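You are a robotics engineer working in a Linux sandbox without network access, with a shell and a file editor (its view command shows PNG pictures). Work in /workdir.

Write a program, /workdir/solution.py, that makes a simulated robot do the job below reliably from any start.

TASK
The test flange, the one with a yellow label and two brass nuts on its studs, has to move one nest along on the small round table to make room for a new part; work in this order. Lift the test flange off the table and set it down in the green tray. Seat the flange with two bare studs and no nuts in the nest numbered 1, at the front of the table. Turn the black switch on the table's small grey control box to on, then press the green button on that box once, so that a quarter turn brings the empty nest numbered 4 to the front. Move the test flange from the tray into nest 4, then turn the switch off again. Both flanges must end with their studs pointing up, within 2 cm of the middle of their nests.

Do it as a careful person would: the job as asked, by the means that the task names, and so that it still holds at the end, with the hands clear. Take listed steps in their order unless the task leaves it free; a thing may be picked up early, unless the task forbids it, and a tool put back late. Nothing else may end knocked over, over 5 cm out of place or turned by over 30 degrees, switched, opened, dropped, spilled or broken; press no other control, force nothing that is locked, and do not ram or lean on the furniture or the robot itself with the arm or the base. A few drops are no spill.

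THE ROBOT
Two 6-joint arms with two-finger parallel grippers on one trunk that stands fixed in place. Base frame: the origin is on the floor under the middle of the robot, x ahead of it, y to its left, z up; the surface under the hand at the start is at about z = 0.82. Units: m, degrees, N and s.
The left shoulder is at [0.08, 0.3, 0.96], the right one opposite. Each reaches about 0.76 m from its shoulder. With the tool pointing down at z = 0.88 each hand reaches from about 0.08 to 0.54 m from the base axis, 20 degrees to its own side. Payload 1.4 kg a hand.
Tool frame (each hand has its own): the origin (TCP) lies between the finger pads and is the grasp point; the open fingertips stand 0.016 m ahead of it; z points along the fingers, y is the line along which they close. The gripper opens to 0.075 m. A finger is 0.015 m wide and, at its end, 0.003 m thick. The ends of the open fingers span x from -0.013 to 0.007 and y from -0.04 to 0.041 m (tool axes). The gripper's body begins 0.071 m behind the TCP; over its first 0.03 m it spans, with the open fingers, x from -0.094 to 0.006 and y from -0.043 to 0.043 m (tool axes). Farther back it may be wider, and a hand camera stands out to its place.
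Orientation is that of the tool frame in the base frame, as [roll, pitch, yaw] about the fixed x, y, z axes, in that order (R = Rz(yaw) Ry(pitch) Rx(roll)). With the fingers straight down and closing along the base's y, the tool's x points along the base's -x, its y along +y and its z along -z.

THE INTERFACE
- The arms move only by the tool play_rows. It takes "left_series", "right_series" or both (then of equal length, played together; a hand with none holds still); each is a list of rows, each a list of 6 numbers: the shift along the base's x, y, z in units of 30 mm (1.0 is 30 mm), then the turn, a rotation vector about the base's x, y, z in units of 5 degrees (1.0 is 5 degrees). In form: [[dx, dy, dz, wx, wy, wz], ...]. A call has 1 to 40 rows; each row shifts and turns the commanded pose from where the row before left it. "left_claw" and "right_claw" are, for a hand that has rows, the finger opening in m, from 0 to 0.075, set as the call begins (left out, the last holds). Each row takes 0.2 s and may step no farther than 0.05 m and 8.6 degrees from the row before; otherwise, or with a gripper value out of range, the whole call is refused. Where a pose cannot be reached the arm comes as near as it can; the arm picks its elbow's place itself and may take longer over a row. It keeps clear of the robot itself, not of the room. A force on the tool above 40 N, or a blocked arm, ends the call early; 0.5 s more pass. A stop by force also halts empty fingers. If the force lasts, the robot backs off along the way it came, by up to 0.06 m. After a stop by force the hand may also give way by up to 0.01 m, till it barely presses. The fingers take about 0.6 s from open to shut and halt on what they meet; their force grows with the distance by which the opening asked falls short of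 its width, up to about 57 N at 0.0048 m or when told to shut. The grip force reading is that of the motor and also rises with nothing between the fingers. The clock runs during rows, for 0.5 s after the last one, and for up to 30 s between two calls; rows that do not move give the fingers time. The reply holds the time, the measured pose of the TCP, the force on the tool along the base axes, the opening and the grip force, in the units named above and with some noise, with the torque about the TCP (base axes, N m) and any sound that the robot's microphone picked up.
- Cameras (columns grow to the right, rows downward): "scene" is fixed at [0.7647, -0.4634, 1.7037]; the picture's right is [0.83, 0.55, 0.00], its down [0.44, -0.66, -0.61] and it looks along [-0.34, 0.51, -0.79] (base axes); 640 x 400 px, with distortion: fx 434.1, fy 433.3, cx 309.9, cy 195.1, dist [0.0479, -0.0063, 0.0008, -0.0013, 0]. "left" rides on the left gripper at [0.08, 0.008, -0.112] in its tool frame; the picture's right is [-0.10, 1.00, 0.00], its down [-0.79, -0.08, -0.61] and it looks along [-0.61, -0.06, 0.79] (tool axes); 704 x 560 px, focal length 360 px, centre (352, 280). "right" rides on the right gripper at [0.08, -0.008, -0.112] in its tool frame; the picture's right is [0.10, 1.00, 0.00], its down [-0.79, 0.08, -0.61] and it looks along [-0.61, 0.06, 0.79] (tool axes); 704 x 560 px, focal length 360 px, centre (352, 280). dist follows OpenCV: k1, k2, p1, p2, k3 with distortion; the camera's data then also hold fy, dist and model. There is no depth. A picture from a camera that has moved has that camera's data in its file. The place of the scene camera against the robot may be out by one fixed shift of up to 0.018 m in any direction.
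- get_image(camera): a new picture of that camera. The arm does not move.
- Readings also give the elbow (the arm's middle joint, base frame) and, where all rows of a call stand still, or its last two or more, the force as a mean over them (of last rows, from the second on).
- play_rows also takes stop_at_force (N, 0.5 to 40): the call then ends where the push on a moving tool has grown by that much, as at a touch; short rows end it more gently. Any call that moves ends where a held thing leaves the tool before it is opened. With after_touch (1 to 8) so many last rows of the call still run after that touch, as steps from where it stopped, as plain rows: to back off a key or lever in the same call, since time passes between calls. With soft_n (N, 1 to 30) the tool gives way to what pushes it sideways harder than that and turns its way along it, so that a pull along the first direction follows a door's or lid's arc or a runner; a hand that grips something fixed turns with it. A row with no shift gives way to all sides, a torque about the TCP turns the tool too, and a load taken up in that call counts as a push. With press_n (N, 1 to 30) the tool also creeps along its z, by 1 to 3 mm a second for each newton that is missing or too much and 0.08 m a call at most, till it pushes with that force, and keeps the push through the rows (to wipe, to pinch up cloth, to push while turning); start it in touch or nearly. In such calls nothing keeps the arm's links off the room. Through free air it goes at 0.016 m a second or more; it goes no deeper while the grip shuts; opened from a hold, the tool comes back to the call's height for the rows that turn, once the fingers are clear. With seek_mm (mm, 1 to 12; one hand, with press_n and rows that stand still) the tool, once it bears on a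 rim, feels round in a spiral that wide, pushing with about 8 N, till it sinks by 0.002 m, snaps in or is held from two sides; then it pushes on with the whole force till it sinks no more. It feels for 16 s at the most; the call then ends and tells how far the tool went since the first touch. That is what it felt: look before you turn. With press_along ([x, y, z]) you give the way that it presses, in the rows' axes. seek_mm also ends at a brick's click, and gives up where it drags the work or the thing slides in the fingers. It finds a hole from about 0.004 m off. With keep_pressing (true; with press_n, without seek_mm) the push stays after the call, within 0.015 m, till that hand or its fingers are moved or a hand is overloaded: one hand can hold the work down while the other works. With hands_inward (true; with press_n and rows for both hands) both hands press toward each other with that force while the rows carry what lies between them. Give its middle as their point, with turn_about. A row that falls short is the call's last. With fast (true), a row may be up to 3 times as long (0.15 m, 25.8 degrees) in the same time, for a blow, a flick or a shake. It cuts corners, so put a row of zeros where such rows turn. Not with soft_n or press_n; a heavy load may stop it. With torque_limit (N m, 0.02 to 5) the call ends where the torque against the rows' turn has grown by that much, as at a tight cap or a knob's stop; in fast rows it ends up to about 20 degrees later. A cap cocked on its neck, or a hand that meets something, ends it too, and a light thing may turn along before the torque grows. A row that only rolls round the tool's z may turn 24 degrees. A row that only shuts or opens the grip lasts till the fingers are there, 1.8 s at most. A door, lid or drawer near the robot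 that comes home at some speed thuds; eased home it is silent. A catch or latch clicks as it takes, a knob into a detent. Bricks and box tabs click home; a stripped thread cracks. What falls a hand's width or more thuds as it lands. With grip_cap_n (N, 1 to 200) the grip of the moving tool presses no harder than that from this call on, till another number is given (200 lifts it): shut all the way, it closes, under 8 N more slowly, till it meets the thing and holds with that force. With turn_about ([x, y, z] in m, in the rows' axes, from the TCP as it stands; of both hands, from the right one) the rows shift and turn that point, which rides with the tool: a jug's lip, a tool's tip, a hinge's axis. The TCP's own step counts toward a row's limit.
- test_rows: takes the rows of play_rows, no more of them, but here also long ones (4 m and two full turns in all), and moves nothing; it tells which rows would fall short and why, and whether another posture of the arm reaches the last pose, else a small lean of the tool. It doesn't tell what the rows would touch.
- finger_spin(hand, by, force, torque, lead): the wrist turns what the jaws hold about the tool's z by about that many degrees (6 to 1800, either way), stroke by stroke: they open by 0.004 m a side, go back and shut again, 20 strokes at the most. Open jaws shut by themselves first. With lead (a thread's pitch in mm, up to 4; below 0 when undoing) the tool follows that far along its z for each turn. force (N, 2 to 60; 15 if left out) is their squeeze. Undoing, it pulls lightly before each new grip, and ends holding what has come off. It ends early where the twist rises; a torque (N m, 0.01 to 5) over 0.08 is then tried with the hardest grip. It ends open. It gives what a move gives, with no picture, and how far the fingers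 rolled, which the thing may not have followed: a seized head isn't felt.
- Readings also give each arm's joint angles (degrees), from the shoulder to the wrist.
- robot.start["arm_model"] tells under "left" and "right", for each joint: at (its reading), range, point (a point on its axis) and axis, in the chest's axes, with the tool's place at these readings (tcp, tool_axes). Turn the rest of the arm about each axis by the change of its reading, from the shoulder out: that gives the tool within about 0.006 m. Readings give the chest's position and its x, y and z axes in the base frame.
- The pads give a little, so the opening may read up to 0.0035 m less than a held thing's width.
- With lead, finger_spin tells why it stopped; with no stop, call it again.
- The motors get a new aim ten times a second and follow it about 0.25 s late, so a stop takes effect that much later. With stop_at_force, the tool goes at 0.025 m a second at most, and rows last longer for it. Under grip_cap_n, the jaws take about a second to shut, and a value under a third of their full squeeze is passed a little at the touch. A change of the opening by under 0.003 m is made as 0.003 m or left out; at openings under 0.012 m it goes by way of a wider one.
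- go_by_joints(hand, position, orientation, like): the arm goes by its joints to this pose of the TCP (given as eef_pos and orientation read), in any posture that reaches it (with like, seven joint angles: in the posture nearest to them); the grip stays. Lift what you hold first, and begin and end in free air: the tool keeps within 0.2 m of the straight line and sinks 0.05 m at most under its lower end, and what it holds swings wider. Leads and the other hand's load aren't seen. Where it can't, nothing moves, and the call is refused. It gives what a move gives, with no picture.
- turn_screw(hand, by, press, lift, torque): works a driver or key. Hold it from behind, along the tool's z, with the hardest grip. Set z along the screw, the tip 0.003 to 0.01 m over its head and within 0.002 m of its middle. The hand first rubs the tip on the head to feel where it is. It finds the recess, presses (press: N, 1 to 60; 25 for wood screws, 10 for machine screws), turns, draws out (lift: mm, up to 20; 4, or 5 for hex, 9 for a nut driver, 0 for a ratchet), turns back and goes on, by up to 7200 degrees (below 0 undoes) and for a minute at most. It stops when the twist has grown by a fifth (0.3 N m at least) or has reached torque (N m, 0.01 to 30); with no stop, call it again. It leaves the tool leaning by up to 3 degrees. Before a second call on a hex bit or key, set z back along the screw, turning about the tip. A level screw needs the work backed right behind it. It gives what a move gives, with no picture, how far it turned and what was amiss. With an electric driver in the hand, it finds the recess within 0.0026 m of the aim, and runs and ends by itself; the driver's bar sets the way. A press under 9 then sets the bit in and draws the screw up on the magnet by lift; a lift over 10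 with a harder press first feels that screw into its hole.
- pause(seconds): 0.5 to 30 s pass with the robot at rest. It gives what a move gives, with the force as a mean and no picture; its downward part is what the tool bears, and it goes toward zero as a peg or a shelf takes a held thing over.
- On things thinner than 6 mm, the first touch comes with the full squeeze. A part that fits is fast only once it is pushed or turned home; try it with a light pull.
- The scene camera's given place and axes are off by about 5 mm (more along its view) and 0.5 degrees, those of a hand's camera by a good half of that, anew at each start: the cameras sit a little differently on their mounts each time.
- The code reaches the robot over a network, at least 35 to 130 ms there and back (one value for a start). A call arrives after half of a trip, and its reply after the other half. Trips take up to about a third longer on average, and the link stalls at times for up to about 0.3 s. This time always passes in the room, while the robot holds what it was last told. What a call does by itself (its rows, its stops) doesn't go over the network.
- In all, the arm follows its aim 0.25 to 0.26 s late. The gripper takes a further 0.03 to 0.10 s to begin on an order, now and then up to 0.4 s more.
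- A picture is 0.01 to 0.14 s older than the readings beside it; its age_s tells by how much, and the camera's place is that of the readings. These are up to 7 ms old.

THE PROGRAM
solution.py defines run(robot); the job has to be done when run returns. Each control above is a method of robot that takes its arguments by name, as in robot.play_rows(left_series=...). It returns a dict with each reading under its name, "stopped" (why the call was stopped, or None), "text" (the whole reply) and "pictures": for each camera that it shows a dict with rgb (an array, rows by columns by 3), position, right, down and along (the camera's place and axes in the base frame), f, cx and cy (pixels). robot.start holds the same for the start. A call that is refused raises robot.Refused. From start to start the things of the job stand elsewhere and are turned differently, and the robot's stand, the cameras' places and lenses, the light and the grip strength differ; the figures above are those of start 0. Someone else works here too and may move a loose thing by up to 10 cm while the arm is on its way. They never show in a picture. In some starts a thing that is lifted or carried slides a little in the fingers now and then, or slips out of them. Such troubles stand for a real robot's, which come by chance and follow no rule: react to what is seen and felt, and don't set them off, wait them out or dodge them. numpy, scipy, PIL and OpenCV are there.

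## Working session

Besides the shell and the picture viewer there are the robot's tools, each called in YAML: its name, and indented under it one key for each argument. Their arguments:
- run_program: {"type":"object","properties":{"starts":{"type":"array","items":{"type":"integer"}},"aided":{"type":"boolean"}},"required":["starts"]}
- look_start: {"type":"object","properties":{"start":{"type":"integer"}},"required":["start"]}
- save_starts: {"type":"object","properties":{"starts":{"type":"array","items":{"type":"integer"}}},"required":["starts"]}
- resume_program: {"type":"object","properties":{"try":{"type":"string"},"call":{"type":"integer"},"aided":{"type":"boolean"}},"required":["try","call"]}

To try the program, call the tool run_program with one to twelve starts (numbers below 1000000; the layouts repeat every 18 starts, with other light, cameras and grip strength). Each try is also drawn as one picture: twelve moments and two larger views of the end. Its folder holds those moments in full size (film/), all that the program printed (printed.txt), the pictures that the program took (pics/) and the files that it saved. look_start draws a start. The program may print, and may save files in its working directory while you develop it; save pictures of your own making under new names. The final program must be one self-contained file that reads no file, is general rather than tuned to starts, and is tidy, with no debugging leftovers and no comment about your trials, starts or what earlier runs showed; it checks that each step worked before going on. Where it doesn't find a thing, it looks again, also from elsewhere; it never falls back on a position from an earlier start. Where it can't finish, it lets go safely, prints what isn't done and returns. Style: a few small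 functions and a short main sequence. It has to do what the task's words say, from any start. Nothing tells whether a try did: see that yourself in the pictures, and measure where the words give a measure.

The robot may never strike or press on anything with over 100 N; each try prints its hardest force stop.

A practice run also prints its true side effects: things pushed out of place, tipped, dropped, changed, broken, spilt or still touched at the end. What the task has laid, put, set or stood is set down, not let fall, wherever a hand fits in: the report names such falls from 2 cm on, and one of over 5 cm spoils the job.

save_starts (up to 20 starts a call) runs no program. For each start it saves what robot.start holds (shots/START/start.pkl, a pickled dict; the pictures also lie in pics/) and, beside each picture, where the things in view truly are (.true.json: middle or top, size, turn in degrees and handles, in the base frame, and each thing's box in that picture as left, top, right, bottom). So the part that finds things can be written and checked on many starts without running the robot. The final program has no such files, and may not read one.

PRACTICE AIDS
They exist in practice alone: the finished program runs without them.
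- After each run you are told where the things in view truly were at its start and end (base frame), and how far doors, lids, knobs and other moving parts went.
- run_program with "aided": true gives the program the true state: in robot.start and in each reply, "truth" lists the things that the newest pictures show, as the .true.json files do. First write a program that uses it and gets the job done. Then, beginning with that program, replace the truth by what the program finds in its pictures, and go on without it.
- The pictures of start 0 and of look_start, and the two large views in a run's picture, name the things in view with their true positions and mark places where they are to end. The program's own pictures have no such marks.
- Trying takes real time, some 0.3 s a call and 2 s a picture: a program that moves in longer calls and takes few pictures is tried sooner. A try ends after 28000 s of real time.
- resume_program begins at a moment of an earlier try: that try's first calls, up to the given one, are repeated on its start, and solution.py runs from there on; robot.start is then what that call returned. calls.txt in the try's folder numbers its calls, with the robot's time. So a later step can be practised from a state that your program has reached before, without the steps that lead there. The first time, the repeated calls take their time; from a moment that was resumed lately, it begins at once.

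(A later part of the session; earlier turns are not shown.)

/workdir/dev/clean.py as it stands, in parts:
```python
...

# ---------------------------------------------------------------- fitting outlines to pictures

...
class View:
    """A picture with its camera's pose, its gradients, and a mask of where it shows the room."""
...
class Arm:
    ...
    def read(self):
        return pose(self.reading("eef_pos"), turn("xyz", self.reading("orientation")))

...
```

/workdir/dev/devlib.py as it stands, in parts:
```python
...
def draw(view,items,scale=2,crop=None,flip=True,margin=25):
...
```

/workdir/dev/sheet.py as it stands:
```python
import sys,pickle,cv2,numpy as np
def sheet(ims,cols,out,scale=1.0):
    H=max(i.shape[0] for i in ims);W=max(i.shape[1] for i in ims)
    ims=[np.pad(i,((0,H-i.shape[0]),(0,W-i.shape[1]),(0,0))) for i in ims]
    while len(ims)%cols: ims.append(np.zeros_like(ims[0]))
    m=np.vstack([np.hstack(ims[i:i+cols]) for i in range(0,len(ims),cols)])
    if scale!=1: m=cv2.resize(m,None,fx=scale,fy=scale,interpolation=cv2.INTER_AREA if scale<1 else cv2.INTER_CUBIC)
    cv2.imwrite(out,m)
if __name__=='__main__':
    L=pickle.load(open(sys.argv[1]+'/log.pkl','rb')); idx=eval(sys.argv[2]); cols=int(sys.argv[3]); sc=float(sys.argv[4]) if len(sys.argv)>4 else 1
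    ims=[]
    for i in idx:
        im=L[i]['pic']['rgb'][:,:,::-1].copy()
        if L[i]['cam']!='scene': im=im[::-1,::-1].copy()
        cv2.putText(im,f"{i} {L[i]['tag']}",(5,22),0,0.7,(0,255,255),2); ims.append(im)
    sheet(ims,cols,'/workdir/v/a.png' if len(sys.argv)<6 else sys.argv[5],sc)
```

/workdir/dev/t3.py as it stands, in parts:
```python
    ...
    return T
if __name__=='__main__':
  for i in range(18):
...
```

View /workdir/runs/005_start1/film.png

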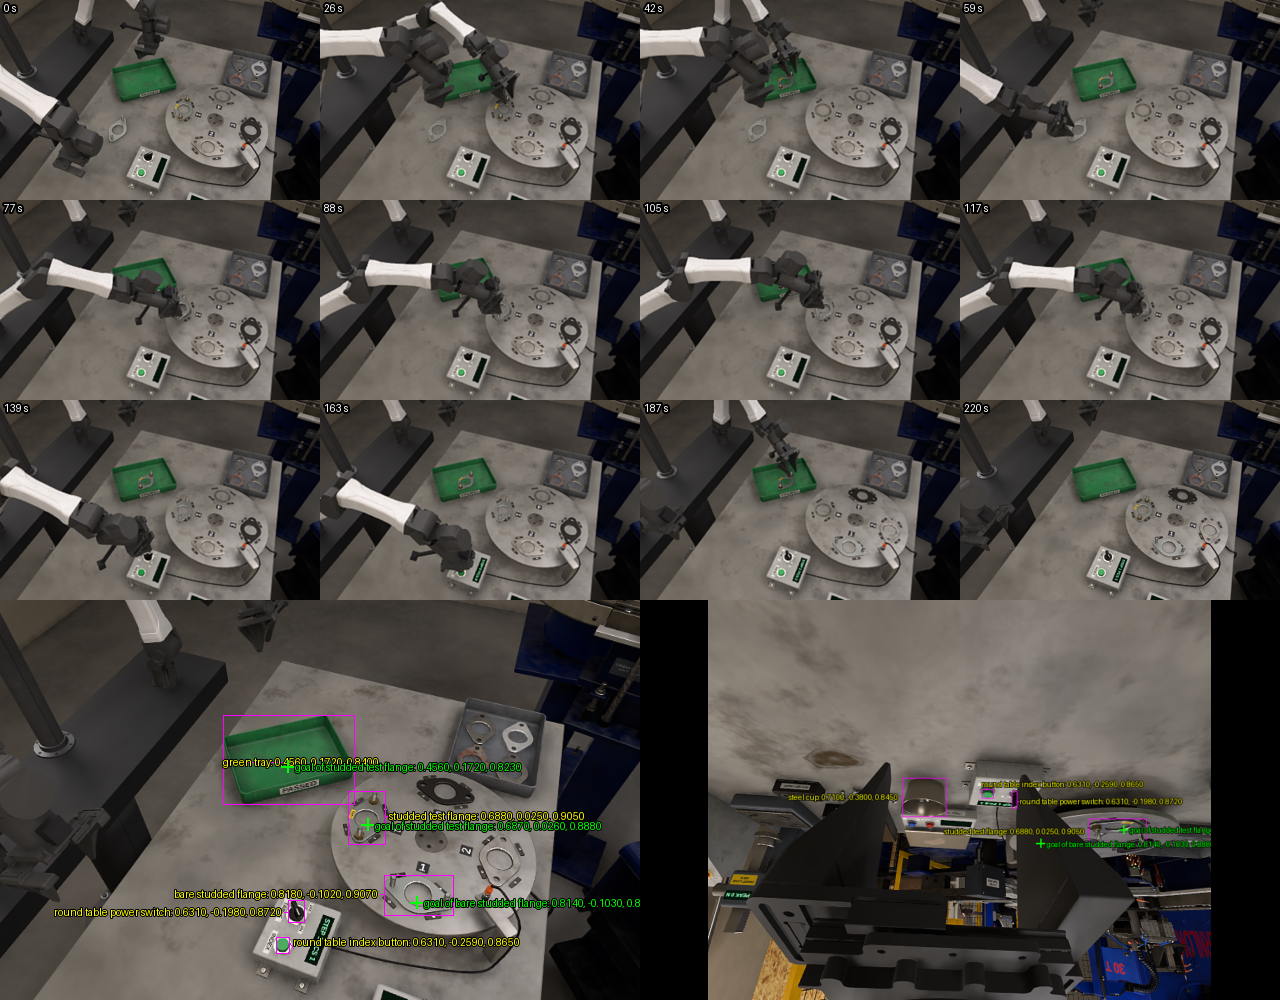

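```bash
cd /workdir/runs/005_start1; ls . film; grep -v '^$' printed.txt | cut -c1-190
```

```text
.:
calls.txt
film
film.png
log.pkl
pics
printed.txt
solution.py

film:
00_0s.png
01_26s.png
02_42s.png
03_59s.png
04_77s.png
05_88s.png
06_105s.png
07_117s.png
08_139s.png
09_163s.png
10_187s.png
11_220s.png
     table_model@0 span=250 [801.3  42.2 887.7] yaw -0.0 tilt [0. 0.] moved=[51. 42. -0.] q=[0.73 0.73 0.72] shown=1.00
#1 l t=4 move<travel<sight_table to=[ 480  156 1020] h=-19 l=30 err=[-2.2  0.5 -3.5] [-0.1  0.9  0.2] op=75.1   
#2 picture left sight_table<find_table<survey
     table_model@2 span=55 [811.1  22.4 873.2] yaw -0.2 tilt [1.9 1.2] moved=[ 10. -23. -15.] q=[0.62 0.62 0.62] shown=0.82
#3 r t=9 move<travel<sight_table to=[ 493  -98 1020] h=25 l=30 err=[-2.9 -1.1  2.7] [ 0.1  0.3 -0.1] op=75.1   
#4 picture right sight_table<find_table<survey
     table_model@4 span=55 [817.8  22.  884.8] yaw -0.4 tilt [-0.   0.3] moved=[ 16. -23.  -3.] q=[0.67 0.67 0.67] shown=0.82
     bias left [-5.2  2.5 -4.2] [-1.6 -1.4  0.7]
     bias right [-4.3  1.9 -0.5] [-0.4 -0.1 -0.2]
     tray_model@0 span=70 [458.4 173.8 820.9] yaw 39.2 tilt [-0.  -0.1] moved=[ 3. -6.  1.] q=[0.79 0.78 0.78] shown=1.00
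     box_model@0 span=250 [ 635.5 -195.3  860.2] yaw -0.1 tilt [0. 0.] moved=[35.  5.  0.] q=[0.69 0.69 0.69] shown=1.00
     test@2 span=100 [803.  -15.5 820.6] yaw 71.7 tilt [-0.1  0.1] moved=[112. -44.   1.] q=[0.33 0.33 0.33] shown=1.00
     test@2 span=100 [692.6  32.2 889. ] yaw 90.5 tilt [ 0.5 -0.1] moved=[1. 4. 1.] q=[0.68 0.67 0.65] shown=1.00
     bare@0 span=220 [ 469.2 -111.8  820.2] yaw 91.1 tilt [-0.1 -0.2] moved=[ -30. -140.    0.] q=[0.57 0.57 0.55] shown=1.00
     bare@0 span=220 [ 499.  -145.1  887.7] yaw 86.5 tilt [-0.2  0.1] moved=[  -0. -173.   -0.] q=[0.47 0.46 0.46] shown=1.00
#5 l t=21 move<travel<pick_up to=[685  81 963] h=-16 l=54 err=[0.4 0.6 1.2] [ 0.2 -0.2 -0.1] op=40.0   
#6 picture left look_for<pick_up<transfer
     table_model@6 span=15 [819.5  29.7 889.2] yaw -0.0 tilt [ 0.1 -0. ] moved=[0. 2. 1.] q=[0.53] shown=0.95
     bias left [-4.   0.9 -3.1] [-1.6 -1.6  0.7]
     test@6 span=20 [692.2  32.5 887.8] yaw 90.0 tilt [-0.  0.] moved=[-0.  0. -1.] q=[0.6 0.6 0.6] shown=1.00
#7 l t=23 move<travel<pick_up to=[685  81 962] h=-23 l=54 err=[-1.6 -1.5 -6.3] [0.2 0.5 0.2] op=40.0   
#8 l t=24 move<pick_up<transfer to=[692  79 917] h=-23 l=54 err=[-0.8 -1.8  9.8] [-0.2 -0.8  0.3] op=40.0   
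#9 l t=25 settle<pick_up<transfer to=[692  79 917] h=-23 l=54 err=[-1.1 -0.3 -5.7] [ 0.3  0.5 -0. ] op=40.0   
#10 l t=26 settle<pick_up<transfer to=[692  79 917] h=-23 l=54 err=[ 0.7  0.5 -1.4] [-0.2  0.3 -0.3] op=40.0   
#11 l t=26 settle<pick_up<transfer to=[692  79 917] h=-23 l=54 err=[ 0.1  0.5 -6.5] [-0.1  0.2 -0.1] op=40.0   
#12 l t=27 settle<pick_up<transfer to=[692  79 917] h=-23 l=54 err=[-0.9 -0.6 -2.4] [0.2 0.2 0.1] op=40.0   
#13 l t=28 settle<pick_up<transfer to=[692  79 917] h=-23 l=54 err=[1.3 0.7 3.8] [ 0.  -0.4  0.2] op=40.0   
#14 l t=30 fingers<pick_up<transfer to=[692  79 917] h=-23 l=54 err=[1.2 1.1 3.2] [ 0.1 -0.3  0.3] op=8.4   
#15 l t=31 move<pick_up<transfer to=[685  81 960] h=-23 l=54 err=[ -1.4   1.  -21.3] [0.7 1.9 0. ] op=8.4   
#16 l t=35 move<travel<set_down to=[467 210 940] h=-24 l=54 err=[-1.4 -0.6  3.2] [ 0.1 -0.   0.3] op=8.4   
#17 picture left set_down<transfer<<module>
     tray_model@17 span=15 [457.2 173.  820.4] yaw 40.4 tilt [0.4 0.1] moved=[-1. -1. -1.] q=[0.81 0.81 0.81] shown=0.47
     test@17 span=6 [459.9 155.6 912.8] yaw 98.4 tilt [ 5.1 -4.6] moved=[-5. -8. -1.] q=[0.54 0.5  0.51] shown=0.88
#18 l t=39 move<set_down<transfer to=[479 219 859] h=-32 l=56 err=[-0.9 -0.3  1.6] [0.2 0.4 0.1] op=8.4   
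#19 l t=39 move<set_down<transfer to=[479 219 851] h=-32 l=56 err=[ 1.3 -0.1  4.9] [ 0.2 -0.3  0.1] op=8.4   
#20 l t=40 move<set_down<transfer to=[479 219 848] h=-32 l=56 err=[2.1 0.4 7.1] [ 0.4 -0.9 -0. ] op=8.4   
#21 l t=42 fingers<let_go<set_down to=[479 219 848] h=-32 l=56 err=[1.3 0.1 3.7] [ 0.4 -0.4 -0.2] op=39.4   
#22 l t=43 move<let_go<set_down to=[479 219 893] h=-32 l=56 err=[-2.1  0.4 -6.4] [ 0.4  0.5 -0.2] op=39.4   
#23 picture left look_for<transfer<<module>
     test@23 span=20 [475.6 160.5 833.1] yaw 86.7 tilt [ 1.4 -2.7] moved=[ 8. -4. 10.] q=[0.36 0.36 0.33] shown=1.00
     test@23 span=160 [524.  114.  821.8] yaw 35.1 tilt [-0.3  0. ] moved=[ 56. -50.   2.] q=[0.29 0.28 0.28] shown=1.00
     test@23 span=160 [514.3  89.6 880.9] yaw 133.8 tilt [-1.7  0.4] moved=[ 46. -75.  -7.] q=[0.49 0.38 0.36] shown=0.82
#24 l t=50 move<travel<park to=[ 330  330 1020] h=-0 l=25 err=[-0.4 -2.1 -3.6] [-0.4  0.6 -0.7] op=39.4   
#25 r t=52 move<travel<park to=[ 330 -330 1020] h=-0 l=25 err=[1.6 0.5 0.6] [-0.3  0.1 -0.1] op=75.1   
#26 picture scene views<find<look_for
     test@26 span=160 [469.2 178.4 820.1] yaw 79.7 tilt [0.1 0. ] moved=[ 1. 14.  0.] q=[0.47 0.47 0.47] shown=1.00
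     test@26 span=160 [498.4 114.4 887.9] yaw 82.7 tilt [ 0.  -0.1] moved=[ 31. -50.  -0.] q=[0.42 0.42 0.41] shown=1.00
#27 l t=56 move<travel<park to=[ 330  330 1020] h=-0 l=25 err=[-0.2 -1.9 -3.1] [-0.4  0.5 -0.6] op=39.4   
#28 r t=59 move<travel<pick_up to=[ 470 -158  894] h=25 l=56 err=[ 1.5 -1.7  5.5] [ 0.  -0.6 -0.5] op=40.0   
#29 picture right look_for<pick_up<transfer
     bare@29 span=20 [ 469.1 -106.7  822.2] yaw 90.3 tilt [ 0.1 -0.2] moved=[-0.  5.  2.] q=[0.61 0.61 0.6 ] shown=1.00
#30 r t=61 move<travel<pick_up to=[ 469 -153  896] h=25 l=56 err=[-1.9 -2.4  0.1] [-0.3  0.1 -0.3] op=40.0   
#31 r t=62 move<pick_up<transfer to=[ 469 -153  851] h=25 l=56 err=[ 1.8 -1.4  5.2] [-0.2 -0.3 -0.3] op=40.0   
#32 r t=63 settle<pick_up<transfer to=[ 469 -153  851] h=25 l=56 err=[ 0.1 -0.2 -1.2] [-0. -0. -0.] op=40.0   
#33 r t=64 settle<pick_up<transfer to=[ 469 -153  851] h=25 l=56 err=[ 0.2 -0.3 -1.5] [-0. -0. -0.] op=40.0   
#34 r t=64 settle<pick_up<transfer to=[ 469 -153  851] h=25 l=56 err=[-0.1  0.3 -1.3] [-0.  -0.   0.1] op=40.0   
#35 r t=65 settle<pick_up<transfer to=[ 469 -153  851] h=25 l=56 err=[-0.4  0.3 -1.7] [-0.   0.1  0.1] op=40.0   
#36 r t=66 settle<pick_up<transfer to=[ 469 -153  851] h=25 l=56 err=[-1.2 -0.4 -2.5] [-0.2  0.5  0. ] op=40.0   
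#37 r t=68 fingers<pick_up<transfer to=[ 469 -153  851] h=25 l=56 err=[-0.8 -0.6 -2.2] [-0.   0.3 -0.2] op=8.4   
#38 r t=70 move<pick_up<transfer to=[ 469 -153  960] h=25 l=56 err=[-2.2 -1.8 -8.1] [-0.4  1.1  0. ] op=8.4   
#39 r t=74 move<travel<set_down to=[680 -23 957] h=25 l=56 err=[ 0.4 -2.6  0.5] [-0.   0.1  0.1] op=8.4   
#40 picture right set_down<transfer<<module>
     table_model@40 span=15 [817.4  30.4 895.1] yaw -0.4 tilt [-0.2 -0.4] moved=[-2.  2.  7.] q=[0.53 0.53] shown=0.98
     bias right [ 0.4 -1.8  4.1] [-0.6  0.2 -0.6]
     bare@40 span=6 [685.5  15.  920.9] yaw 90.5 tilt [6.8 4.2] moved=[ 3. -3. -1.] q=[0.5  0.51 0.44] shown=0.94
#41 r t=77 move<set_down<transfer to=[686 -17 922] h=25 l=64 err=[ 0.1 -3.2  0.9] [-0.5  0.3  0.2] op=8.4   
#42 r t=78 settle<set_down<transfer to=[686 -17 922] h=25 l=64 err=[-0.4 -0.9 -1.4] [ 0.   0.1 -0.3] op=8.4   
#43 r t=79 move<set_down<transfer to=[686 -17 914] h=25 l=64 err=[ 0.5 -2.1  4.7] [-0.1 -0.3 -0.1] op=8.4   
#44 r t=80 move<set_down<transfer to=[686 -17 911] h=25 l=64 err=[ 0.7 -2.4  6.2] [-0.1 -0.5 -0. ] op=8.4   
#45 r t=82 fingers<let_go<set_down to=[686 -17 911] h=25 l=64 err=[ 0.6 -2.2  6.3] [-0.1 -0.5 -0. ] op=40.3   
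#46 r t=84 move<let_go<set_down to=[686 -17 956] h=25 l=64 err=[ -0.9  -2.4 -14.8] [-0.8  1.1  0. ] op=40.3   
#47 picture right look_for<transfer<<module>
     table_model@47 span=15 [820.3  27.  888. ] yaw -0.1 tilt [ 0.1 -0. ] moved=[ 1. -1. -0.] q=[0.54 0.54 0.29] shown=0.96
     bias right [ 0.7 -0.6  3.7] [-0.6  0.1 -0.7]
     bare@47 span=20 [684.5  29.6 888. ] yaw 95.2 tilt [ 0.4 -0.4] moved=[-8.  4.  0.] q=[0.42 0.42 0.41] shown=1.00
#48 r t=86 move<travel<pick_up to=[678 -21 962] h=28 l=56 err=[-0.3  1.1  9.1] [ 0.4 -0.9 -0.2] op=40.3   
#49 picture right look_for<pick_up<transfer
     table_model@49 span=15 [819.5  25.3 886. ] yaw -0.1 tilt [0.1 0.1] moved=[ 0. -3. -2.] q=[0.58 0.58] shown=0.92
     bias right [-1.1  1.6  3.6] [-0.8 -0.  -0.7]
     bare@49 span=20 [677.   25.1 890.8] yaw 92.0 tilt [-0.1 -1.3] moved=[-8. -4.  3.] q=[0.44 0.43 0.43] shown=1.00
#50 r t=88 move<travel<pick_up to=[678 -21 964] h=28 l=57 err=[-1.3  0.2 -6.6] [-0.5  0.7 -0.1] op=40.3   
#51 r t=89 move<pick_up<transfer to=[678 -21 919] h=28 l=57 err=[-0.6 -0.1 -7.1] [-0.4  0.7 -0.1] op=40.3   
#52 r t=90 settle<pick_up<transfer to=[678 -21 919] h=28 l=57 err=[-0.3 -0.5 -5.1] [-0.3  0.4  0.2] op=40.3   
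#53 r t=90 settle<pick_up<transfer to=[678 -21 919] h=28 l=57 err=[ 0.1 -0.8 -0.7] [0.1 0.1 0.1] op=40.3   
#54 r t=92 fingers<pick_up<transfer to=[678 -21 919] h=28 l=57 err=[ 0.8 -0.3  1.2] [ 0.3 -0.5  0. ] op=8.7   
#55 r t=94 move<pick_up<transfer to=[678 -21 960] h=28 l=57 err=[-0.8 -0.7  1.5] [ 0.3 -0.3  0.1] op=8.4   
#56 r t=95 move<travel<set_down to=[680 -23 957] h=26 l=56 err=[-0.9 -4.3  3.6] [-0.2 -0.   0. ] op=8.4   
#57 picture right set_down<transfer<<module>
     table_model@57 span=15 [818.3  32.3 889.5] yaw 0.2 tilt [-0.1 -0.1] moved=[-1.  4.  1.] q=[0.56] shown=0.96
     bias right [ 0.1 -1.9  3.7] [-0.5  0.1 -0.6]
     bare@57 span=6 [679.5  12.5 929.1] yaw 95.3 tilt [6.4 3.4] moved=[-1. -3. -1.] q=[0.47 0.46 0.41] shown=0.93
#58 r t=98 move<set_down<transfer to=[685 -16 924] h=20 l=63 err=[-0.5 -3.4 -0.9] [-0.4  0.5  0.1] op=8.4   
#59 r t=98 settle<set_down<transfer to=[685 -16 924] h=20 l=63 err=[-1.1  0.  -1.5] [-0.3  0.  -0.1] op=8.4   
#60 r t=99 move<set_down<transfer to=[685 -16 916] h=20 l=63 err=[-0.  -1.   5.1] [-0.2 -0.1 -0. ] op=8.4   
#61 r t=100 move<set_down<transfer to=[685 -16 913] h=20 l=63 err=[ 0.2 -0.8  5.7] [-0.  -0.5 -0.2] op=8.4   
#62 r t=102 fingers<let_go<set_down to=[685 -16 913] h=20 l=63 err=[ 0.1 -0.8  5.6] [-0.  -0.5 -0.2] op=39.4   
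#63 r t=104 move<let_go<set_down to=[685 -16 958] h=20 l=63 err=[ -1.4  -2.  -17.1] [-0.8  1.1 -0.1] op=39.4   
#64 picture right look_for<transfer<<module>
     table_model@64 span=15 [820.5  25.1 888.8] yaw -0.2 tilt [-0. -0.] moved=[ 1. -3.  1.] q=[0.53 0.52 0.31] shown=0.97
     bias right [0.8 0.9 3.9] [-0.6  0.1 -0.6]
     bare@64 span=20 [694.5  35.1 890.3] yaw 88.6 tilt [-2.1 -1.1] moved=[3. 8. 2.] q=[0.55 0.52 0.49] shown=1.00
#65 r t=106 move<travel<pick_up to=[685 -15 963] h=21 l=58 err=[-0.2  1.  14.7] [ 0.4 -1.4  0.3] op=39.4   
#66 picture right look_for<pick_up<transfer
     table_model@66 span=15 [819.   26.2 886.1] yaw -0.1 tilt [0.2 0.1] moved=[-0. -2. -2.] q=[0.56 0.37] shown=0.89
     bias right [-0.8  2.3  3.8] [-0.7 -0.  -0.6]
     bare@66 span=20 [697.   36.2 887. ] yaw 90.4 tilt [-0.2  0.4] moved=[ 3.  1. -3.] q=[0.44 0.43 0.43] shown=0.99
#67 r t=108 move<travel<pick_up to=[683 -16 961] h=28 l=58 err=[-1.4 -0.2 -4.5] [-0.1  0.5 -0.2] op=39.4   
#68 r t=109 move<pick_up<transfer to=[697 -10 916] h=28 l=58 err=[-3.6 -1.3  2.8] [ 0.   0.4 -0.2] op=39.4   
#69 r t=110 settle<pick_up<transfer to=[697 -10 916] h=28 l=58 err=[2.2 1.3 3.7] [ 0.  -0.7 -0. ] op=39.4   
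#70 r t=110 settle<pick_up<transfer to=[697 -10 916] h=28 l=58 err=[ 0.6  0.1 -5.3] [-0.3  0.2 -0.1] op=39.4   
#71 r t=111 settle<pick_up<transfer to=[697 -10 916] h=28 l=58 err=[ 0.2  0.7 -6.8] [-0.   0.4  0.4] op=39.4   
#72 r t=112 settle<pick_up<transfer to=[697 -10 916] h=28 l=58 err=[-0.2 -0.1 -7. ] [-0.1  0.4  0.2] op=39.4   
#73 r t=113 settle<pick_up<transfer to=[697 -10 916] h=28 l=58 err=[-1.2 -0.9 -0.6] [-0.1  0.3  0.1] op=39.4   
#74 r t=114 fingers<pick_up<transfer to=[697 -10 916] h=28 l=58 err=[-1.7 -1.4  0.2] [-0.2  0.2 -0.1] op=8.4   
#75 r t=116 move<pick_up<transfer to=[686 -15 960] h=28 l=58 err=[ -1.3  -2.  -18.5] [-0.8  1.4 -0.3] op=8.4   
#76 r t=117 move<travel<set_down to=[688 -20 957] h=27 l=58 err=[ -2.5  -0.2 -13.1] [-0.8  1.1  0. ] op=8.4   
#77 picture right set_down<transfer<<module>
     table_model@77 span=15 [819.8  28.8 890.5] yaw -0.1 tilt [-0.2 -0.2] moved=[0. 1. 2.] q=[0.47 0.47 0.34] shown=0.96
     bias right [0.9 1.6 4.4] [-0.7  0.3 -0.8]
     bare@77 span=6 [681.1  25.  915.3] yaw 93.9 tilt [-0.8  0.9] moved=[-3.  0.  3.] q=[0.69 0.56 0.52] shown=0.90
#78 r t=120 move<set_down<transfer to=[693 -18 922] h=24 l=56 err=[-3.4 -2.4  4.1] [-0.2  0.4  0.5] op=8.4   
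#79 r t=121 settle<set_down<transfer to=[693 -18 922] h=24 l=56 err=[ 2.1 -0.4 -1.4] [-0.1 -0.3 -0.1] op=8.4   
#80 r t=122 move<set_down<transfer to=[693 -18 914] h=24 l=56 err=[ 3.2 -0.1  3.3] [ 0.4 -1.2 -0.1] op=8.4   
#81 r t=123 move<set_down<transfer to=[693 -18 911] h=24 l=56 err=[ 1.2 -1.3  5.1] [-0.  -0.9 -0. ] op=8.4   
#82 r t=125 fingers<let_go<set_down to=[693 -18 911] h=24 l=56 err=[ 1.6 -2.1  5.3] [-0.1 -1.  -0.1] op=40.3   
#83 r t=127 move<let_go<set_down to=[682 -23 956] h=24 l=56 err=[ -0.6  -2.1 -15.3] [-0.7  1.  -0.1] op=40.3   
#84 picture right look_for<transfer<<module>
     table_model@84 span=15 [817.8  30.4 886.5] yaw 0.2 tilt [0.1 0.1] moved=[-2.  2. -1.] q=[0.54 0.54 0.54] shown=0.99
     bias right [-0.2 -0.7  4.1] [-0.6  0.1 -0.6]
     bare@84 span=20 [700.5  36.6 884.9] yaw 85.5 tilt [-0.5  0.2] moved=[ 7. 10. -3.] q=[0.45 0.4  0.4 ] shown=1.00
#85 r t=132 move<travel<park to=[ 330 -330 1020] h=-0 l=25 err=[ 1.9 -1.9  0.2] [-0.4 -0.4 -0.3] op=40.3   
#86 r t=135 move<travel<look_at_box to=[ 586 -223  960] h=8 l=30 err=[-2.  -3.1  1.8] [ 0.1 -0.1 -0.1] op=75.1   
#87 picture right look_at_box<set_switch<<module>
     box_model@87 span=25 [ 632.7 -196.9  857. ] yaw 0.2 tilt [0.6 0.4] moved=[-3. -2. -3.] q=[0.88 0.88 0.88] shown=1.00
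     switch angle 45.0
#88 r t=139 move<travel<hover_at_box to=[ 631 -199  928] h=45 l=51 err=[-0.3 -0.4  9.1] [-0.3 -0.4 -0.2] op=30.2   
#89 picture right hover_at_box<set_switch<<module>
     box_model@89 span=25 [ 635.1 -195.8  857.5] yaw -0.1 tilt [0.6 0.7] moved=[2. 1. 1.] q=[0.84 0.84 0.84] shown=0.71
#90 r t=141 move<set_switch<<module> to=[ 633 -198  884] h=45 l=51 err=[-0.1 -1.2  8.4] [-0.1 -0.5  0.1] op=30.2   
#91 r t=142 settle<set_switch<<module> to=[ 633 -198  884] h=45 l=51 err=[-1.1  0.8 -1.3] [ 0.1  0.2 -0. ] op=30.2   
#92 r t=143 settle<set_switch<<module> to=[ 633 -198  884] h=45 l=51 err=[-1.1 -0.4 -2.1] [ 0.   0.2 -0. ] op=30.2   
#93 r t=144 settle<set_switch<<module> to=[ 633 -198  884] h=45 l=51 err=[-0.2 -0.8 -1.6] [ 0.1  0.  -0.1] op=30.2   
#94 r t=144 settle<set_switch<<module> to=[ 633 -198  884] h=45 l=51 err=[-0.3  0.2 -1.5] [ 0.1  0.  -0.1] op=30.2   
#95 r t=145 settle<set_switch<<module> to=[ 633 -198  884] h=45 l=51 err=[ 0.1 -0.2 -0.5] [ 0.1  0.  -0.1] op=30.2   
#96 r t=146 fingers<set_switch<<module> to=[ 633 -198  884] h=45 l=51 err=[-0.8  0.7 -0.5] [-0.1  0.3  0.1] op=9.0   
#97 r t=152 move<set_switch<<module> to=[ 633 -193  884] h=-49 l=52 err=[-3.  -2.2  3. ] [-0.3  1.5  2. ] op=9.6   ['heard: click']
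#98 r t=154 fingers<set_switch<<module> to=[ 633 -193  884] h=-49 l=52 err=[-1.9 -1.4  3. ] [0.8 0.2 0.5] op=29.6   
#99 r t=155 move<set_switch<<module> to=[ 622 -195  929] h=-49 l=52 err=[ -2.1  -1.6 -14.7] [0.2 1.8 0.1] op=29.6   
#100 r t=158 move<travel<look_at_box to=[ 586 -223  960] h=8 l=30 err=[-1.1 -0.5  6.2] [-0.1 -0.7 -0.2] op=74.5   
#101 picture right look_at_box<set_switch<<module>
     box_model@101 span=25 [ 633.3 -200.   856.6] yaw -0.0 tilt [0.6 0.3] moved=[-2. -4. -1.] q=[0.87 0.87 0.87] shown=1.00
     switch angle -51.0
#102 r t=161 move<travel<hover_at_box to=[ 629 -262  927] h=10 l=31 err=[-1.5 -2.   5.7] [-0.1 -0.1 -0.5] op=0.0   
#103 picture right hover_at_box<press_button<index_table
     box_model@103 span=25 [ 633.5 -198.3  856.9] yaw 0.1 tilt [0.4 0.3] moved=[0. 2. 0.] q=[0.86 0.86 0.86] shown=1.00
#104 r t=163 move<press_button<index_table to=[ 630 -260  887] h=10 l=32 err=[-1.5 -2.9 -2.6] [-0.2  0.7 -0.4] op=0.0   
#105 r t=164 settle<press_button<index_table to=[ 630 -260  887] h=10 l=32 err=[-1.8 -1.2 -4.3] [-0.2  0.6 -0.1] op=0.0   
#106 r t=165 settle<press_button<index_table to=[ 630 -260  887] h=10 l=32 err=[-0.9 -0.5 -3.3] [ 0.   0.4 -0. ] op=0.0   
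#107 r t=166 settle<press_button<index_table to=[ 630 -260  887] h=10 l=32 err=[-0.1  0.6 -2. ] [-0.   0.   0.1] op=0.0   
#108 r t=166 settle<press_button<index_table to=[ 630 -260  887] h=10 l=32 err=[1.5 0.5 2. ] [ 0.1 -0.4  0.1] op=0.0   
#109 r t=167 settle<press_button<index_table to=[ 630 -260  887] h=10 l=32 err=[0.8 0.2 1.8] [ 0.1 -0.4  0.1] op=0.0   
#110 r t=169 move<press_button<index_table to=[ 630 -260  882] h=10 l=32 err=[-1.6 -1.3  0.7] [-0.   0.1 -0.2] op=0.0   
#111 r t=170 move<press_button<index_table to=[ 630 -260  878] h=10 l=32 err=[-3.7 -1.7 -1. ] [-0.1  0.8 -0.1] op=0.0   ['heard: click']
#112 r t=172 move<press_button<index_table to=[ 630 -260  927] h=10 l=32 err=[-1.1 -1.7  4.7] [-0.  -0.4 -0.1] op=0.0   
#113 l t=177 move<travel<quarters_turned to=[ 509  139 1020] h=-20 l=30 err=[-1.   2.1  2.7] [-0.3 -0.2  0.1] op=39.4   
#114 picture left quarters_turned<index_table<<module>
     table_model@114 span=15 [817.2  25.9 887.1] yaw -0.3 tilt [0.  0.2] moved=[-2. -2. -1.] q=[0.72 0.71] shown=0.67
     bias left [-5.7  1.4 -3.4] [-1.9 -1.6  0.5]
#115 r t=180 move<travel<park to=[ 330 -330 1020] h=-0 l=25 err=[ 2.1 -2.2 -0.4] [-0.2  0.1 -0.2] op=0.0   
#116 l t=183 move<travel<pick_up to=[477 224 894] h=-24 l=52 err=[1.4 0.9 5.3] [ 0.1 -0.2  0.1] op=39.4   
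#117 picture left look_for<pick_up<transfer
     test@117 span=20 [472.4 171.5 825.1] yaw 80.3 tilt [-0.4  0.7] moved=[ 3. -7.  5.] q=[0.64 0.63 0.56] shown=1.00
#118 l t=184 move<travel<pick_up to=[480 217 899] h=-24 l=53 err=[-1.2  4.   0.7] [0.5 0.3 0.4] op=39.4   
#119 l t=186 move<pick_up<transfer to=[480 217 854] h=-24 l=53 err=[1.3 2.8 4.5] [ 0.4 -0.3  0.2] op=39.4   
#120 l t=187 settle<pick_up<transfer to=[480 217 854] h=-24 l=53 err=[ 0.1  0.9 -1. ] [-0.  -0.1 -0.1] op=39.4   
#121 l t=187 settle<pick_up<transfer to=[480 217 854] h=-24 l=53 err=[ 0.  -1.1 -0.9] [-0.1 -0.  -0.2] op=39.4   
#122 l t=188 settle<pick_up<transfer to=[480 217 854] h=-24 l=53 err=[-0.4 -1.  -1.2] [-0.   0.1 -0.2] op=39.4   
#123 l t=189 settle<pick_up<transfer to=[480 217 854] h=-24 l=53 err=[-0.6 -0.2 -1.7] [-0.   0.2 -0.1] op=39.4   
#124 l t=190 settle<pick_up<transfer to=[480 217 854] h=-24 l=53 err=[-0.6 -0.2 -1.9] [0.1 0.3 0.2] op=39.4   
#125 l t=191 fingers<pick_up<transfer to=[480 217 854] h=-24 l=53 err=[ 1.1 -0.6 -0.3] [-0.1 -0.2  0.1] op=8.4   
#126 l t=194 move<pick_up<transfer to=[480 217 960] h=-24 l=53 err=[-1.8  0.6 -8.5] [0.2 1.2 0.1] op=8.4   
#127 l t=198 move<travel<set_down to=[680  78 957] h=-15 l=52 err=[0.9 1.2 9.3] [-0.1 -0.5 -0.6] op=8.4   
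#128 picture left set_down<transfer<<module>
     table_model@128 span=15 [820.1  29.5 888.3] yaw 0.0 tilt [-0.1 -0.3] moved=[1. 1. 0.] q=[0.42 0.42] shown=0.98
     bias left [-5.3  0.3 -3.3] [-1.7 -1.5  0.3]
     test@128 span=6 [678.3  32.9 932.7] yaw 89.9 tilt [ 0.5 -0.3] moved=[-2.  1. -5.] q=[0.74 0.73 0.73] shown=0.88
#129 l t=200 move<set_down<transfer to=[693  74 929] h=-15 l=53 err=[-4.1  1.7 -1. ] [ 0.5  1.3 -0.1] op=8.4   
#130 l t=201 settle<set_down<transfer to=[693  74 929] h=-15 l=53 err=[ 3.7 -0.5  1.6] [-0.3 -1.1 -0. ] op=8.4   
#131 l t=202 settle<set_down<transfer to=[693  74 929] h=-15 l=53 err=[ 0.1  0.2 -2. ] [ 0.3  0.5 -0.1] op=8.4   
#132 l t=203 move<set_down<transfer to=[693  74 921] h=-15 l=53 err=[ 2.  -0.4 -1. ] [-0.1 -0.3 -0. ] op=8.4   
#133 l t=204 move<set_down<transfer to=[693  74 918] h=-15 l=53 err=[-0.2  0.8  0.4] [0.2 0.2 0. ] op=8.4   
#134 l t=205 fingers<let_go<set_down to=[693  74 918] h=-15 l=53 err=[0.  1.  0.1] [0.1 0.2 0.1] op=40.3   
#135 l t=207 move<let_go<set_down to=[682  78 963] h=-15 l=53 err=[ 2.7 -0.1 -5.5] [ 0.1  0.2 -0. ] op=40.3   
#136 picture left look_for<transfer<<module>
     table_model@136 span=15 [820.2  29.  889.7] yaw -0.3 tilt [0.1 0.2] moved=[1. 1. 2.] q=[0.51] shown=0.99
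     bias left [-3.5 -1.8 -2.6] [-2.  -1.6  0.3]
     test@136 span=20 [691.4  26.4 887.7] yaw 90.0 tilt [ 0.1 -0.1] moved=[ 0. -3. -0.] q=[0.66 0.66 0.66] shown=1.00
#137 l t=212 move<travel<park to=[ 330  330 1020] h=-0 l=25 err=[3.7 0.4 0.9] [ 0.4 -0.3  0.3] op=40.3   
#138 r t=216 move<travel<look_at_box to=[ 584 -226  960] h=8 l=30 err=[-2.6 -2.6  2.9] [ 0.1 -0.3  0. ] op=75.1   
#139 picture right look_at_box<set_switch<<module>
     box_model@139 span=25 [ 632.9 -197.1  856.2] yaw 0.2 tilt [0.4 0.2] moved=[-1.  1. -1.] q=[0.86 0.86 0.86] shown=1.00
     switch angle -54.0
Stopped: the control box is out of reach. Not done: switch off.
#140 l t=217 move<travel<park to=[ 330  330 1020] h=-0 l=25 err=[3.6 0.5 0.8] [ 0.4 -0.3  0.3] op=40.3   
#141 r t=220 move<travel<park to=[ 330 -330 1020] h=-0 l=25 err=[ 2.5 -2.6  0.4] [-0.1 -0.4 -0.4] op=75.1   
```

```bash
cd /workdir/dev && cat > vf.py <<'EOF'
# usage: vf.py run "idx list" cols scale [nocrop] -> overlays of the best fit of each flange search
exec(open('/workdir/dev/clean.py').read()); exec(open('/workdir/dev/devlib.py').read())
MODELS=dict(test=partial(flange_model,nuts=True),bare=partial(flange_model,nuts=False),table_model=table_model,tray_model=tray_model,box_model=box_model)
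def load(run): return pickle.load(open(f'/workdir/runs/{run}/log.pkl','rb'))
def pic_of(L,idx,shape):
    P=L[idx][2]['pictures']; return next(p for p in P.values() if p['rgb'].shape==shape)
def view_of(L,f):
    _,idx,name,T,free,guess,span,fits,shape=f
    v=View(pic_of(L,idx,shape),T); v.free=np.unpackbits(free)[:shape[0]*shape[1]].reshape(shape[:2]); return v
if __name__=='__main__':
    L,F=load(sys.argv[1]); idx=eval(sys.argv[2]); cols=int(sys.argv[3]); sc=float(sys.argv[4]); mode=sys.argv[5] if len(sys.argv)>5 else ''
    ims=[]
    for i in idx:
        fs=[f for f in F if f[0]=='fit' and f[1]==i]
        fl=[f for f in fs if f[2] in('test','bare')] or fs
        f=fl[0]; v=view_of(L,f); flip=f[8][0]>400
        im=draw(v,[(MODELS[f[2]],f[7][0][0])],scale=sc,crop='full' not in mode,flip=flip,margin=40)
        cv2.putText(im,f"{i} {f[2]} {f[7][0][1]:.2f}",(5,18),0,0.6,(0,255,255),2); ims.append(im)
    sheet(ims,cols,'/workdir/v/a.png')
EOF
python3 vf.py 005_start1 "[17,23,29,40,47,49,57,64,66,77,84,136]" 3 2
```

```text
(no output)
```

View /workdir/v/a.png

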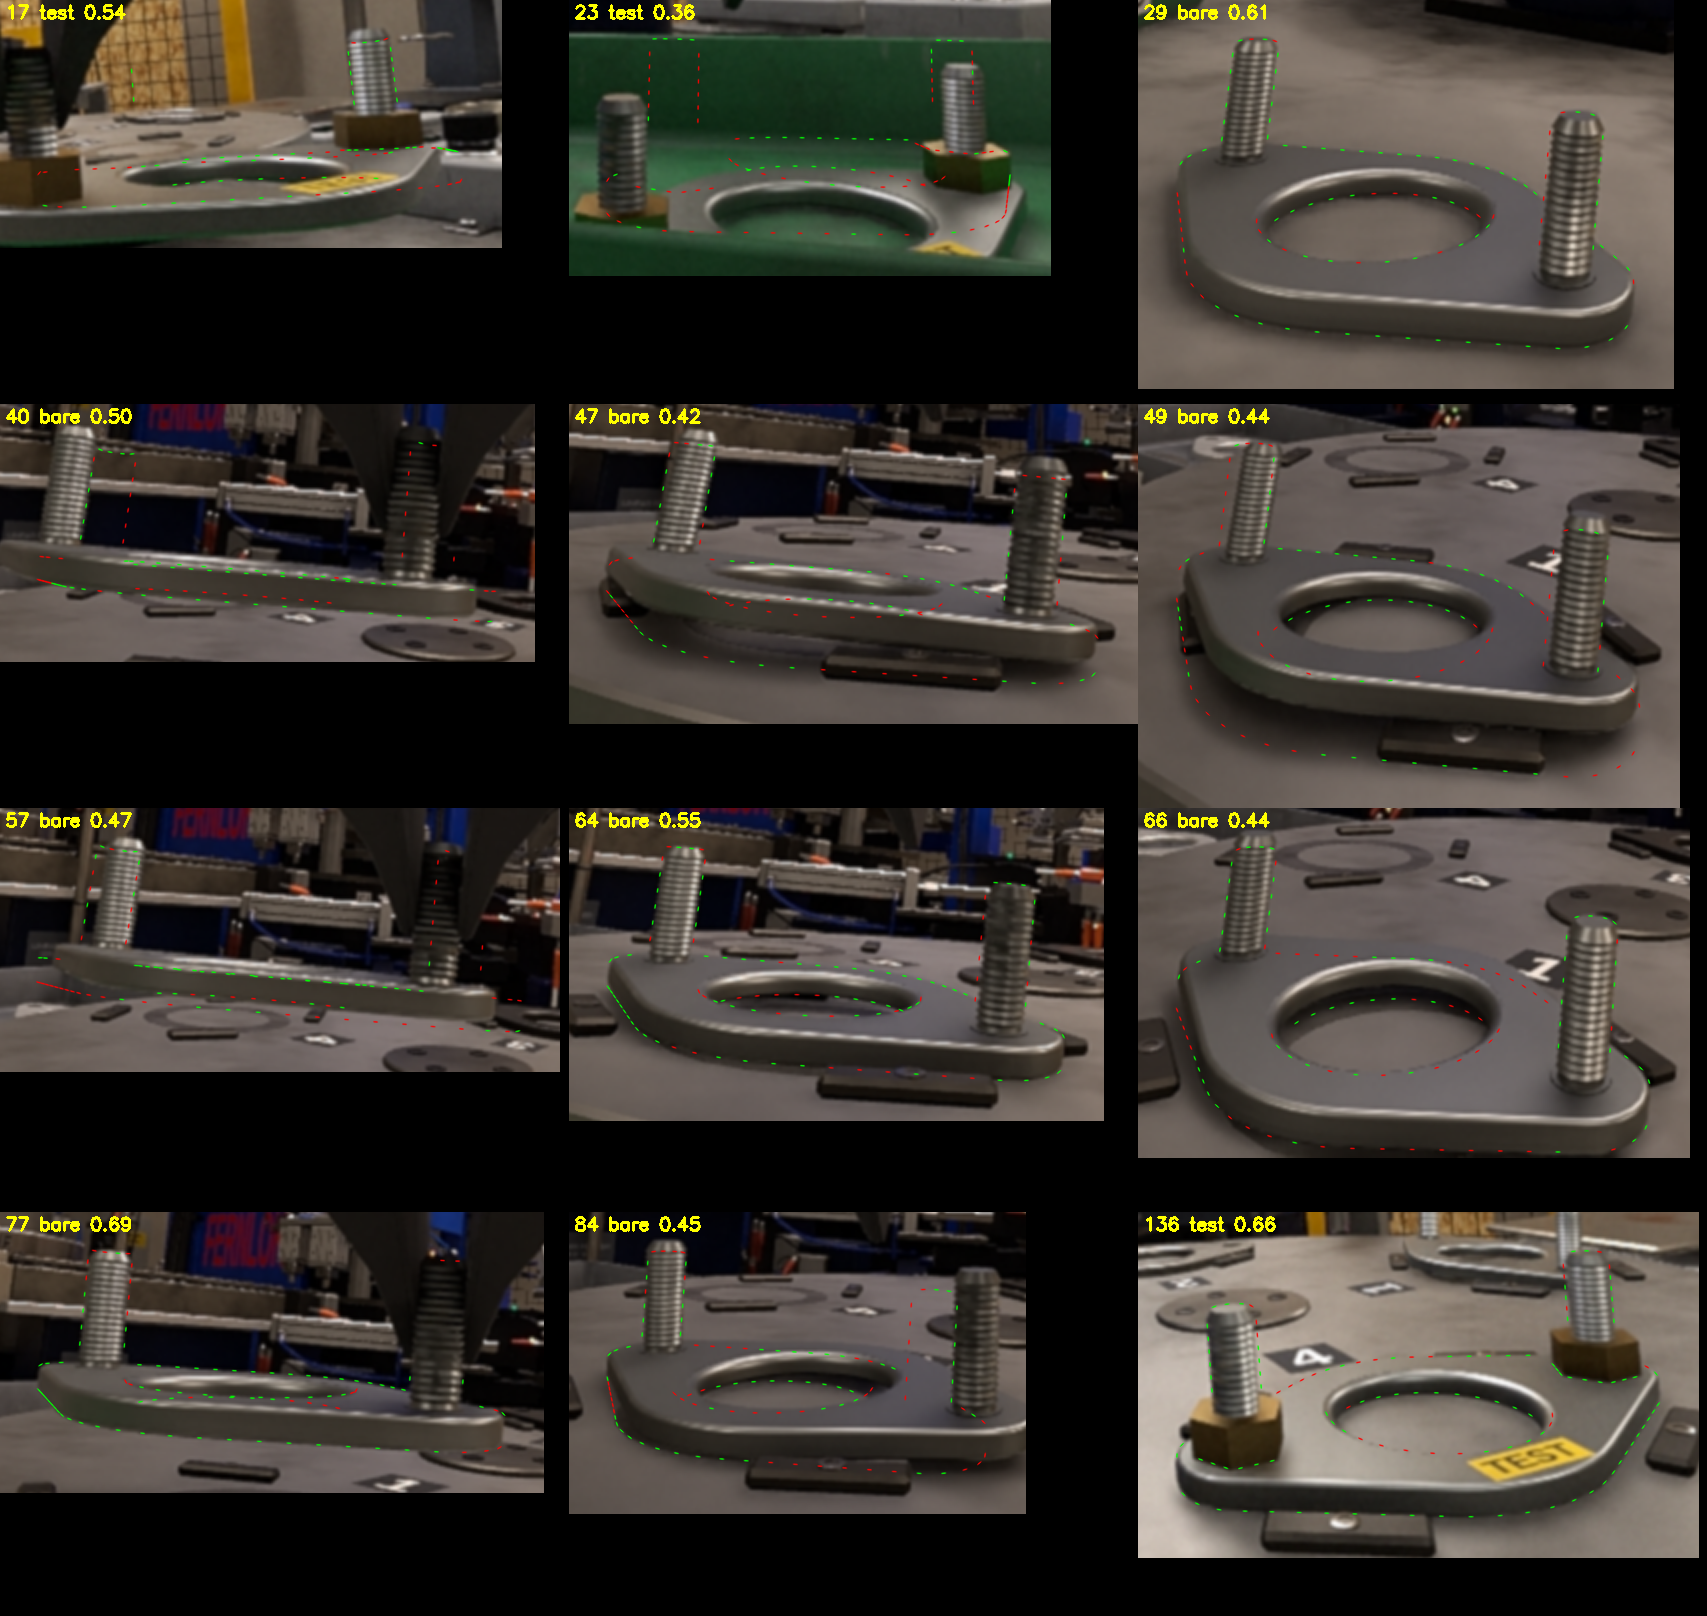

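```bash
cd /workdir/dev && nproc && cat kin.py && python3 - <<'EOF'
import pickle,numpy as np
np.set_printoptions(suppress=True,linewidth=220)
L,F=pickle.load(open('/workdir/runs/005_start1/log.pkl','rb'))
m=L[0][2]['arm_model']['right']
for k,v in m.items(): print(k,np.round(v,4) if not isinstance(v,(str,dict)) else v)
print(L[5][2]['text'])
print(L[5][2].keys())
EOF
```

```text
2
import numpy as np
from scipy.spatial.transform import Rotation as Rot
def rv(v): return Rot.from_rotvec(v).as_matrix()
def logR(R): return Rot.from_matrix(R).as_rotvec()
def tool_R(heading, lean, roll=0.0):
    """fingers down, leaned outward by lean, toward heading (deg)"""
    return Rot.from_euler('ZY',[heading,180-lean],degrees=True).as_matrix() @ Rot.from_euler('z',roll,degrees=True).as_matrix()
class Kin:
    def __init__(s, start, hand):
        m=start['arm_model'][hand]; keep=[0,1,3,4,5,6]
        s.c=np.array(start['chest position'])
        s.q0=np.radians(m['at'])[keep]; s.rng=np.radians(m['range'])[keep]
        s.p=np.array(m['point'])[keep]+s.c; s.a=np.array(m['axis'])[keep]; s.a/=np.linalg.norm(s.a,axis=1)[:,None]
        s.tcp=np.array(m['tcp'])+s.c; s.R0=Rot.from_matrix(np.array(m['tool_axes']).T).as_matrix()
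    def fk(s,q,jac=False):
        R=np.eye(3); t=np.zeros(3); P=[];A=[]
        for i in range(6):
            P.append(R@s.p[i]+t); A.append(R@s.a[i])
            Ri=rv(s.a[i]*(q[i]-s.q0[i])); t=t+R@(s.p[i]-Ri@s.p[i]); R=R@Ri
        p=R@s.tcp+t
        if jac:
            A=np.array(A);P=np.array(P)
            return p,R@s.R0,np.vstack([np.cross(A,p-P).T,A.T]),P
        return p,R@s.R0
    def ik(s,p,R,q=None,n=80):
        q=s.q0.copy() if q is None else q.copy()
        W=np.array([1,1,1,.2,.2,.2])
        for _ in range(n):
            pp,RR,J,_=s.fk(q,True); e=np.r_[p-pp,logR(R@RR.T)]*W
            if np.abs(e).max()<1e-5: break
            J=J*W[:,None]; d=np.linalg.solve(J.T@J+1e-5*np.eye(6),J.T@e); d*=min(1,.3/np.abs(d).max())
            q=np.clip(q+d,s.rng[:,0],s.rng[:,1])
        return q,np.linalg.norm(e)
at [-0.26 26.73  0.   93.36 59.94 90.34 -0.31]
range [[-148.  173.]
 [ -88.  118.]
 [   0.    0.]
 [   2.  175.]
 [ -88.   88.]
 [   2.  178.]
 [-118.  118.]]
point [[ 0.06   -0.3    -0.0409]
 [ 0.08   -0.3001  0.    ]
 [ 0.08   -0.3001  0.    ]
 [ 0.1987 -0.3006  0.2358]
 [ 0.4408 -0.3017  0.1648]
 [ 0.4803 -0.3019  0.0908]
 [ 0.4407 -0.302   0.0555]]
axis [[ 0.      0.      1.    ]
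 [ 0.0046  1.      0.    ]
 [ 0.      0.      0.    ]
 [ 0.0046  1.      0.    ]
 [ 0.0046  1.      0.    ]
 [-1.      0.0046  0.0006]
 [-0.0006 -0.0059 -1.    ]]Traceback (most recent call last):
  File "<stdin>", line 5, in <module>
    return _wrapfunc(a, 'round', decimals=decimals, out=out)
    return _wrapit(obj, method, *args, **kwds)
    result = getattr(arr, method)(*args, **kwds)
numpy._core._exceptions._UFuncOutputCastingError: Cannot cast ufunc 'multiply' output from dtype('float64') to dtype('bool') with casting rule 'same_kind'
```

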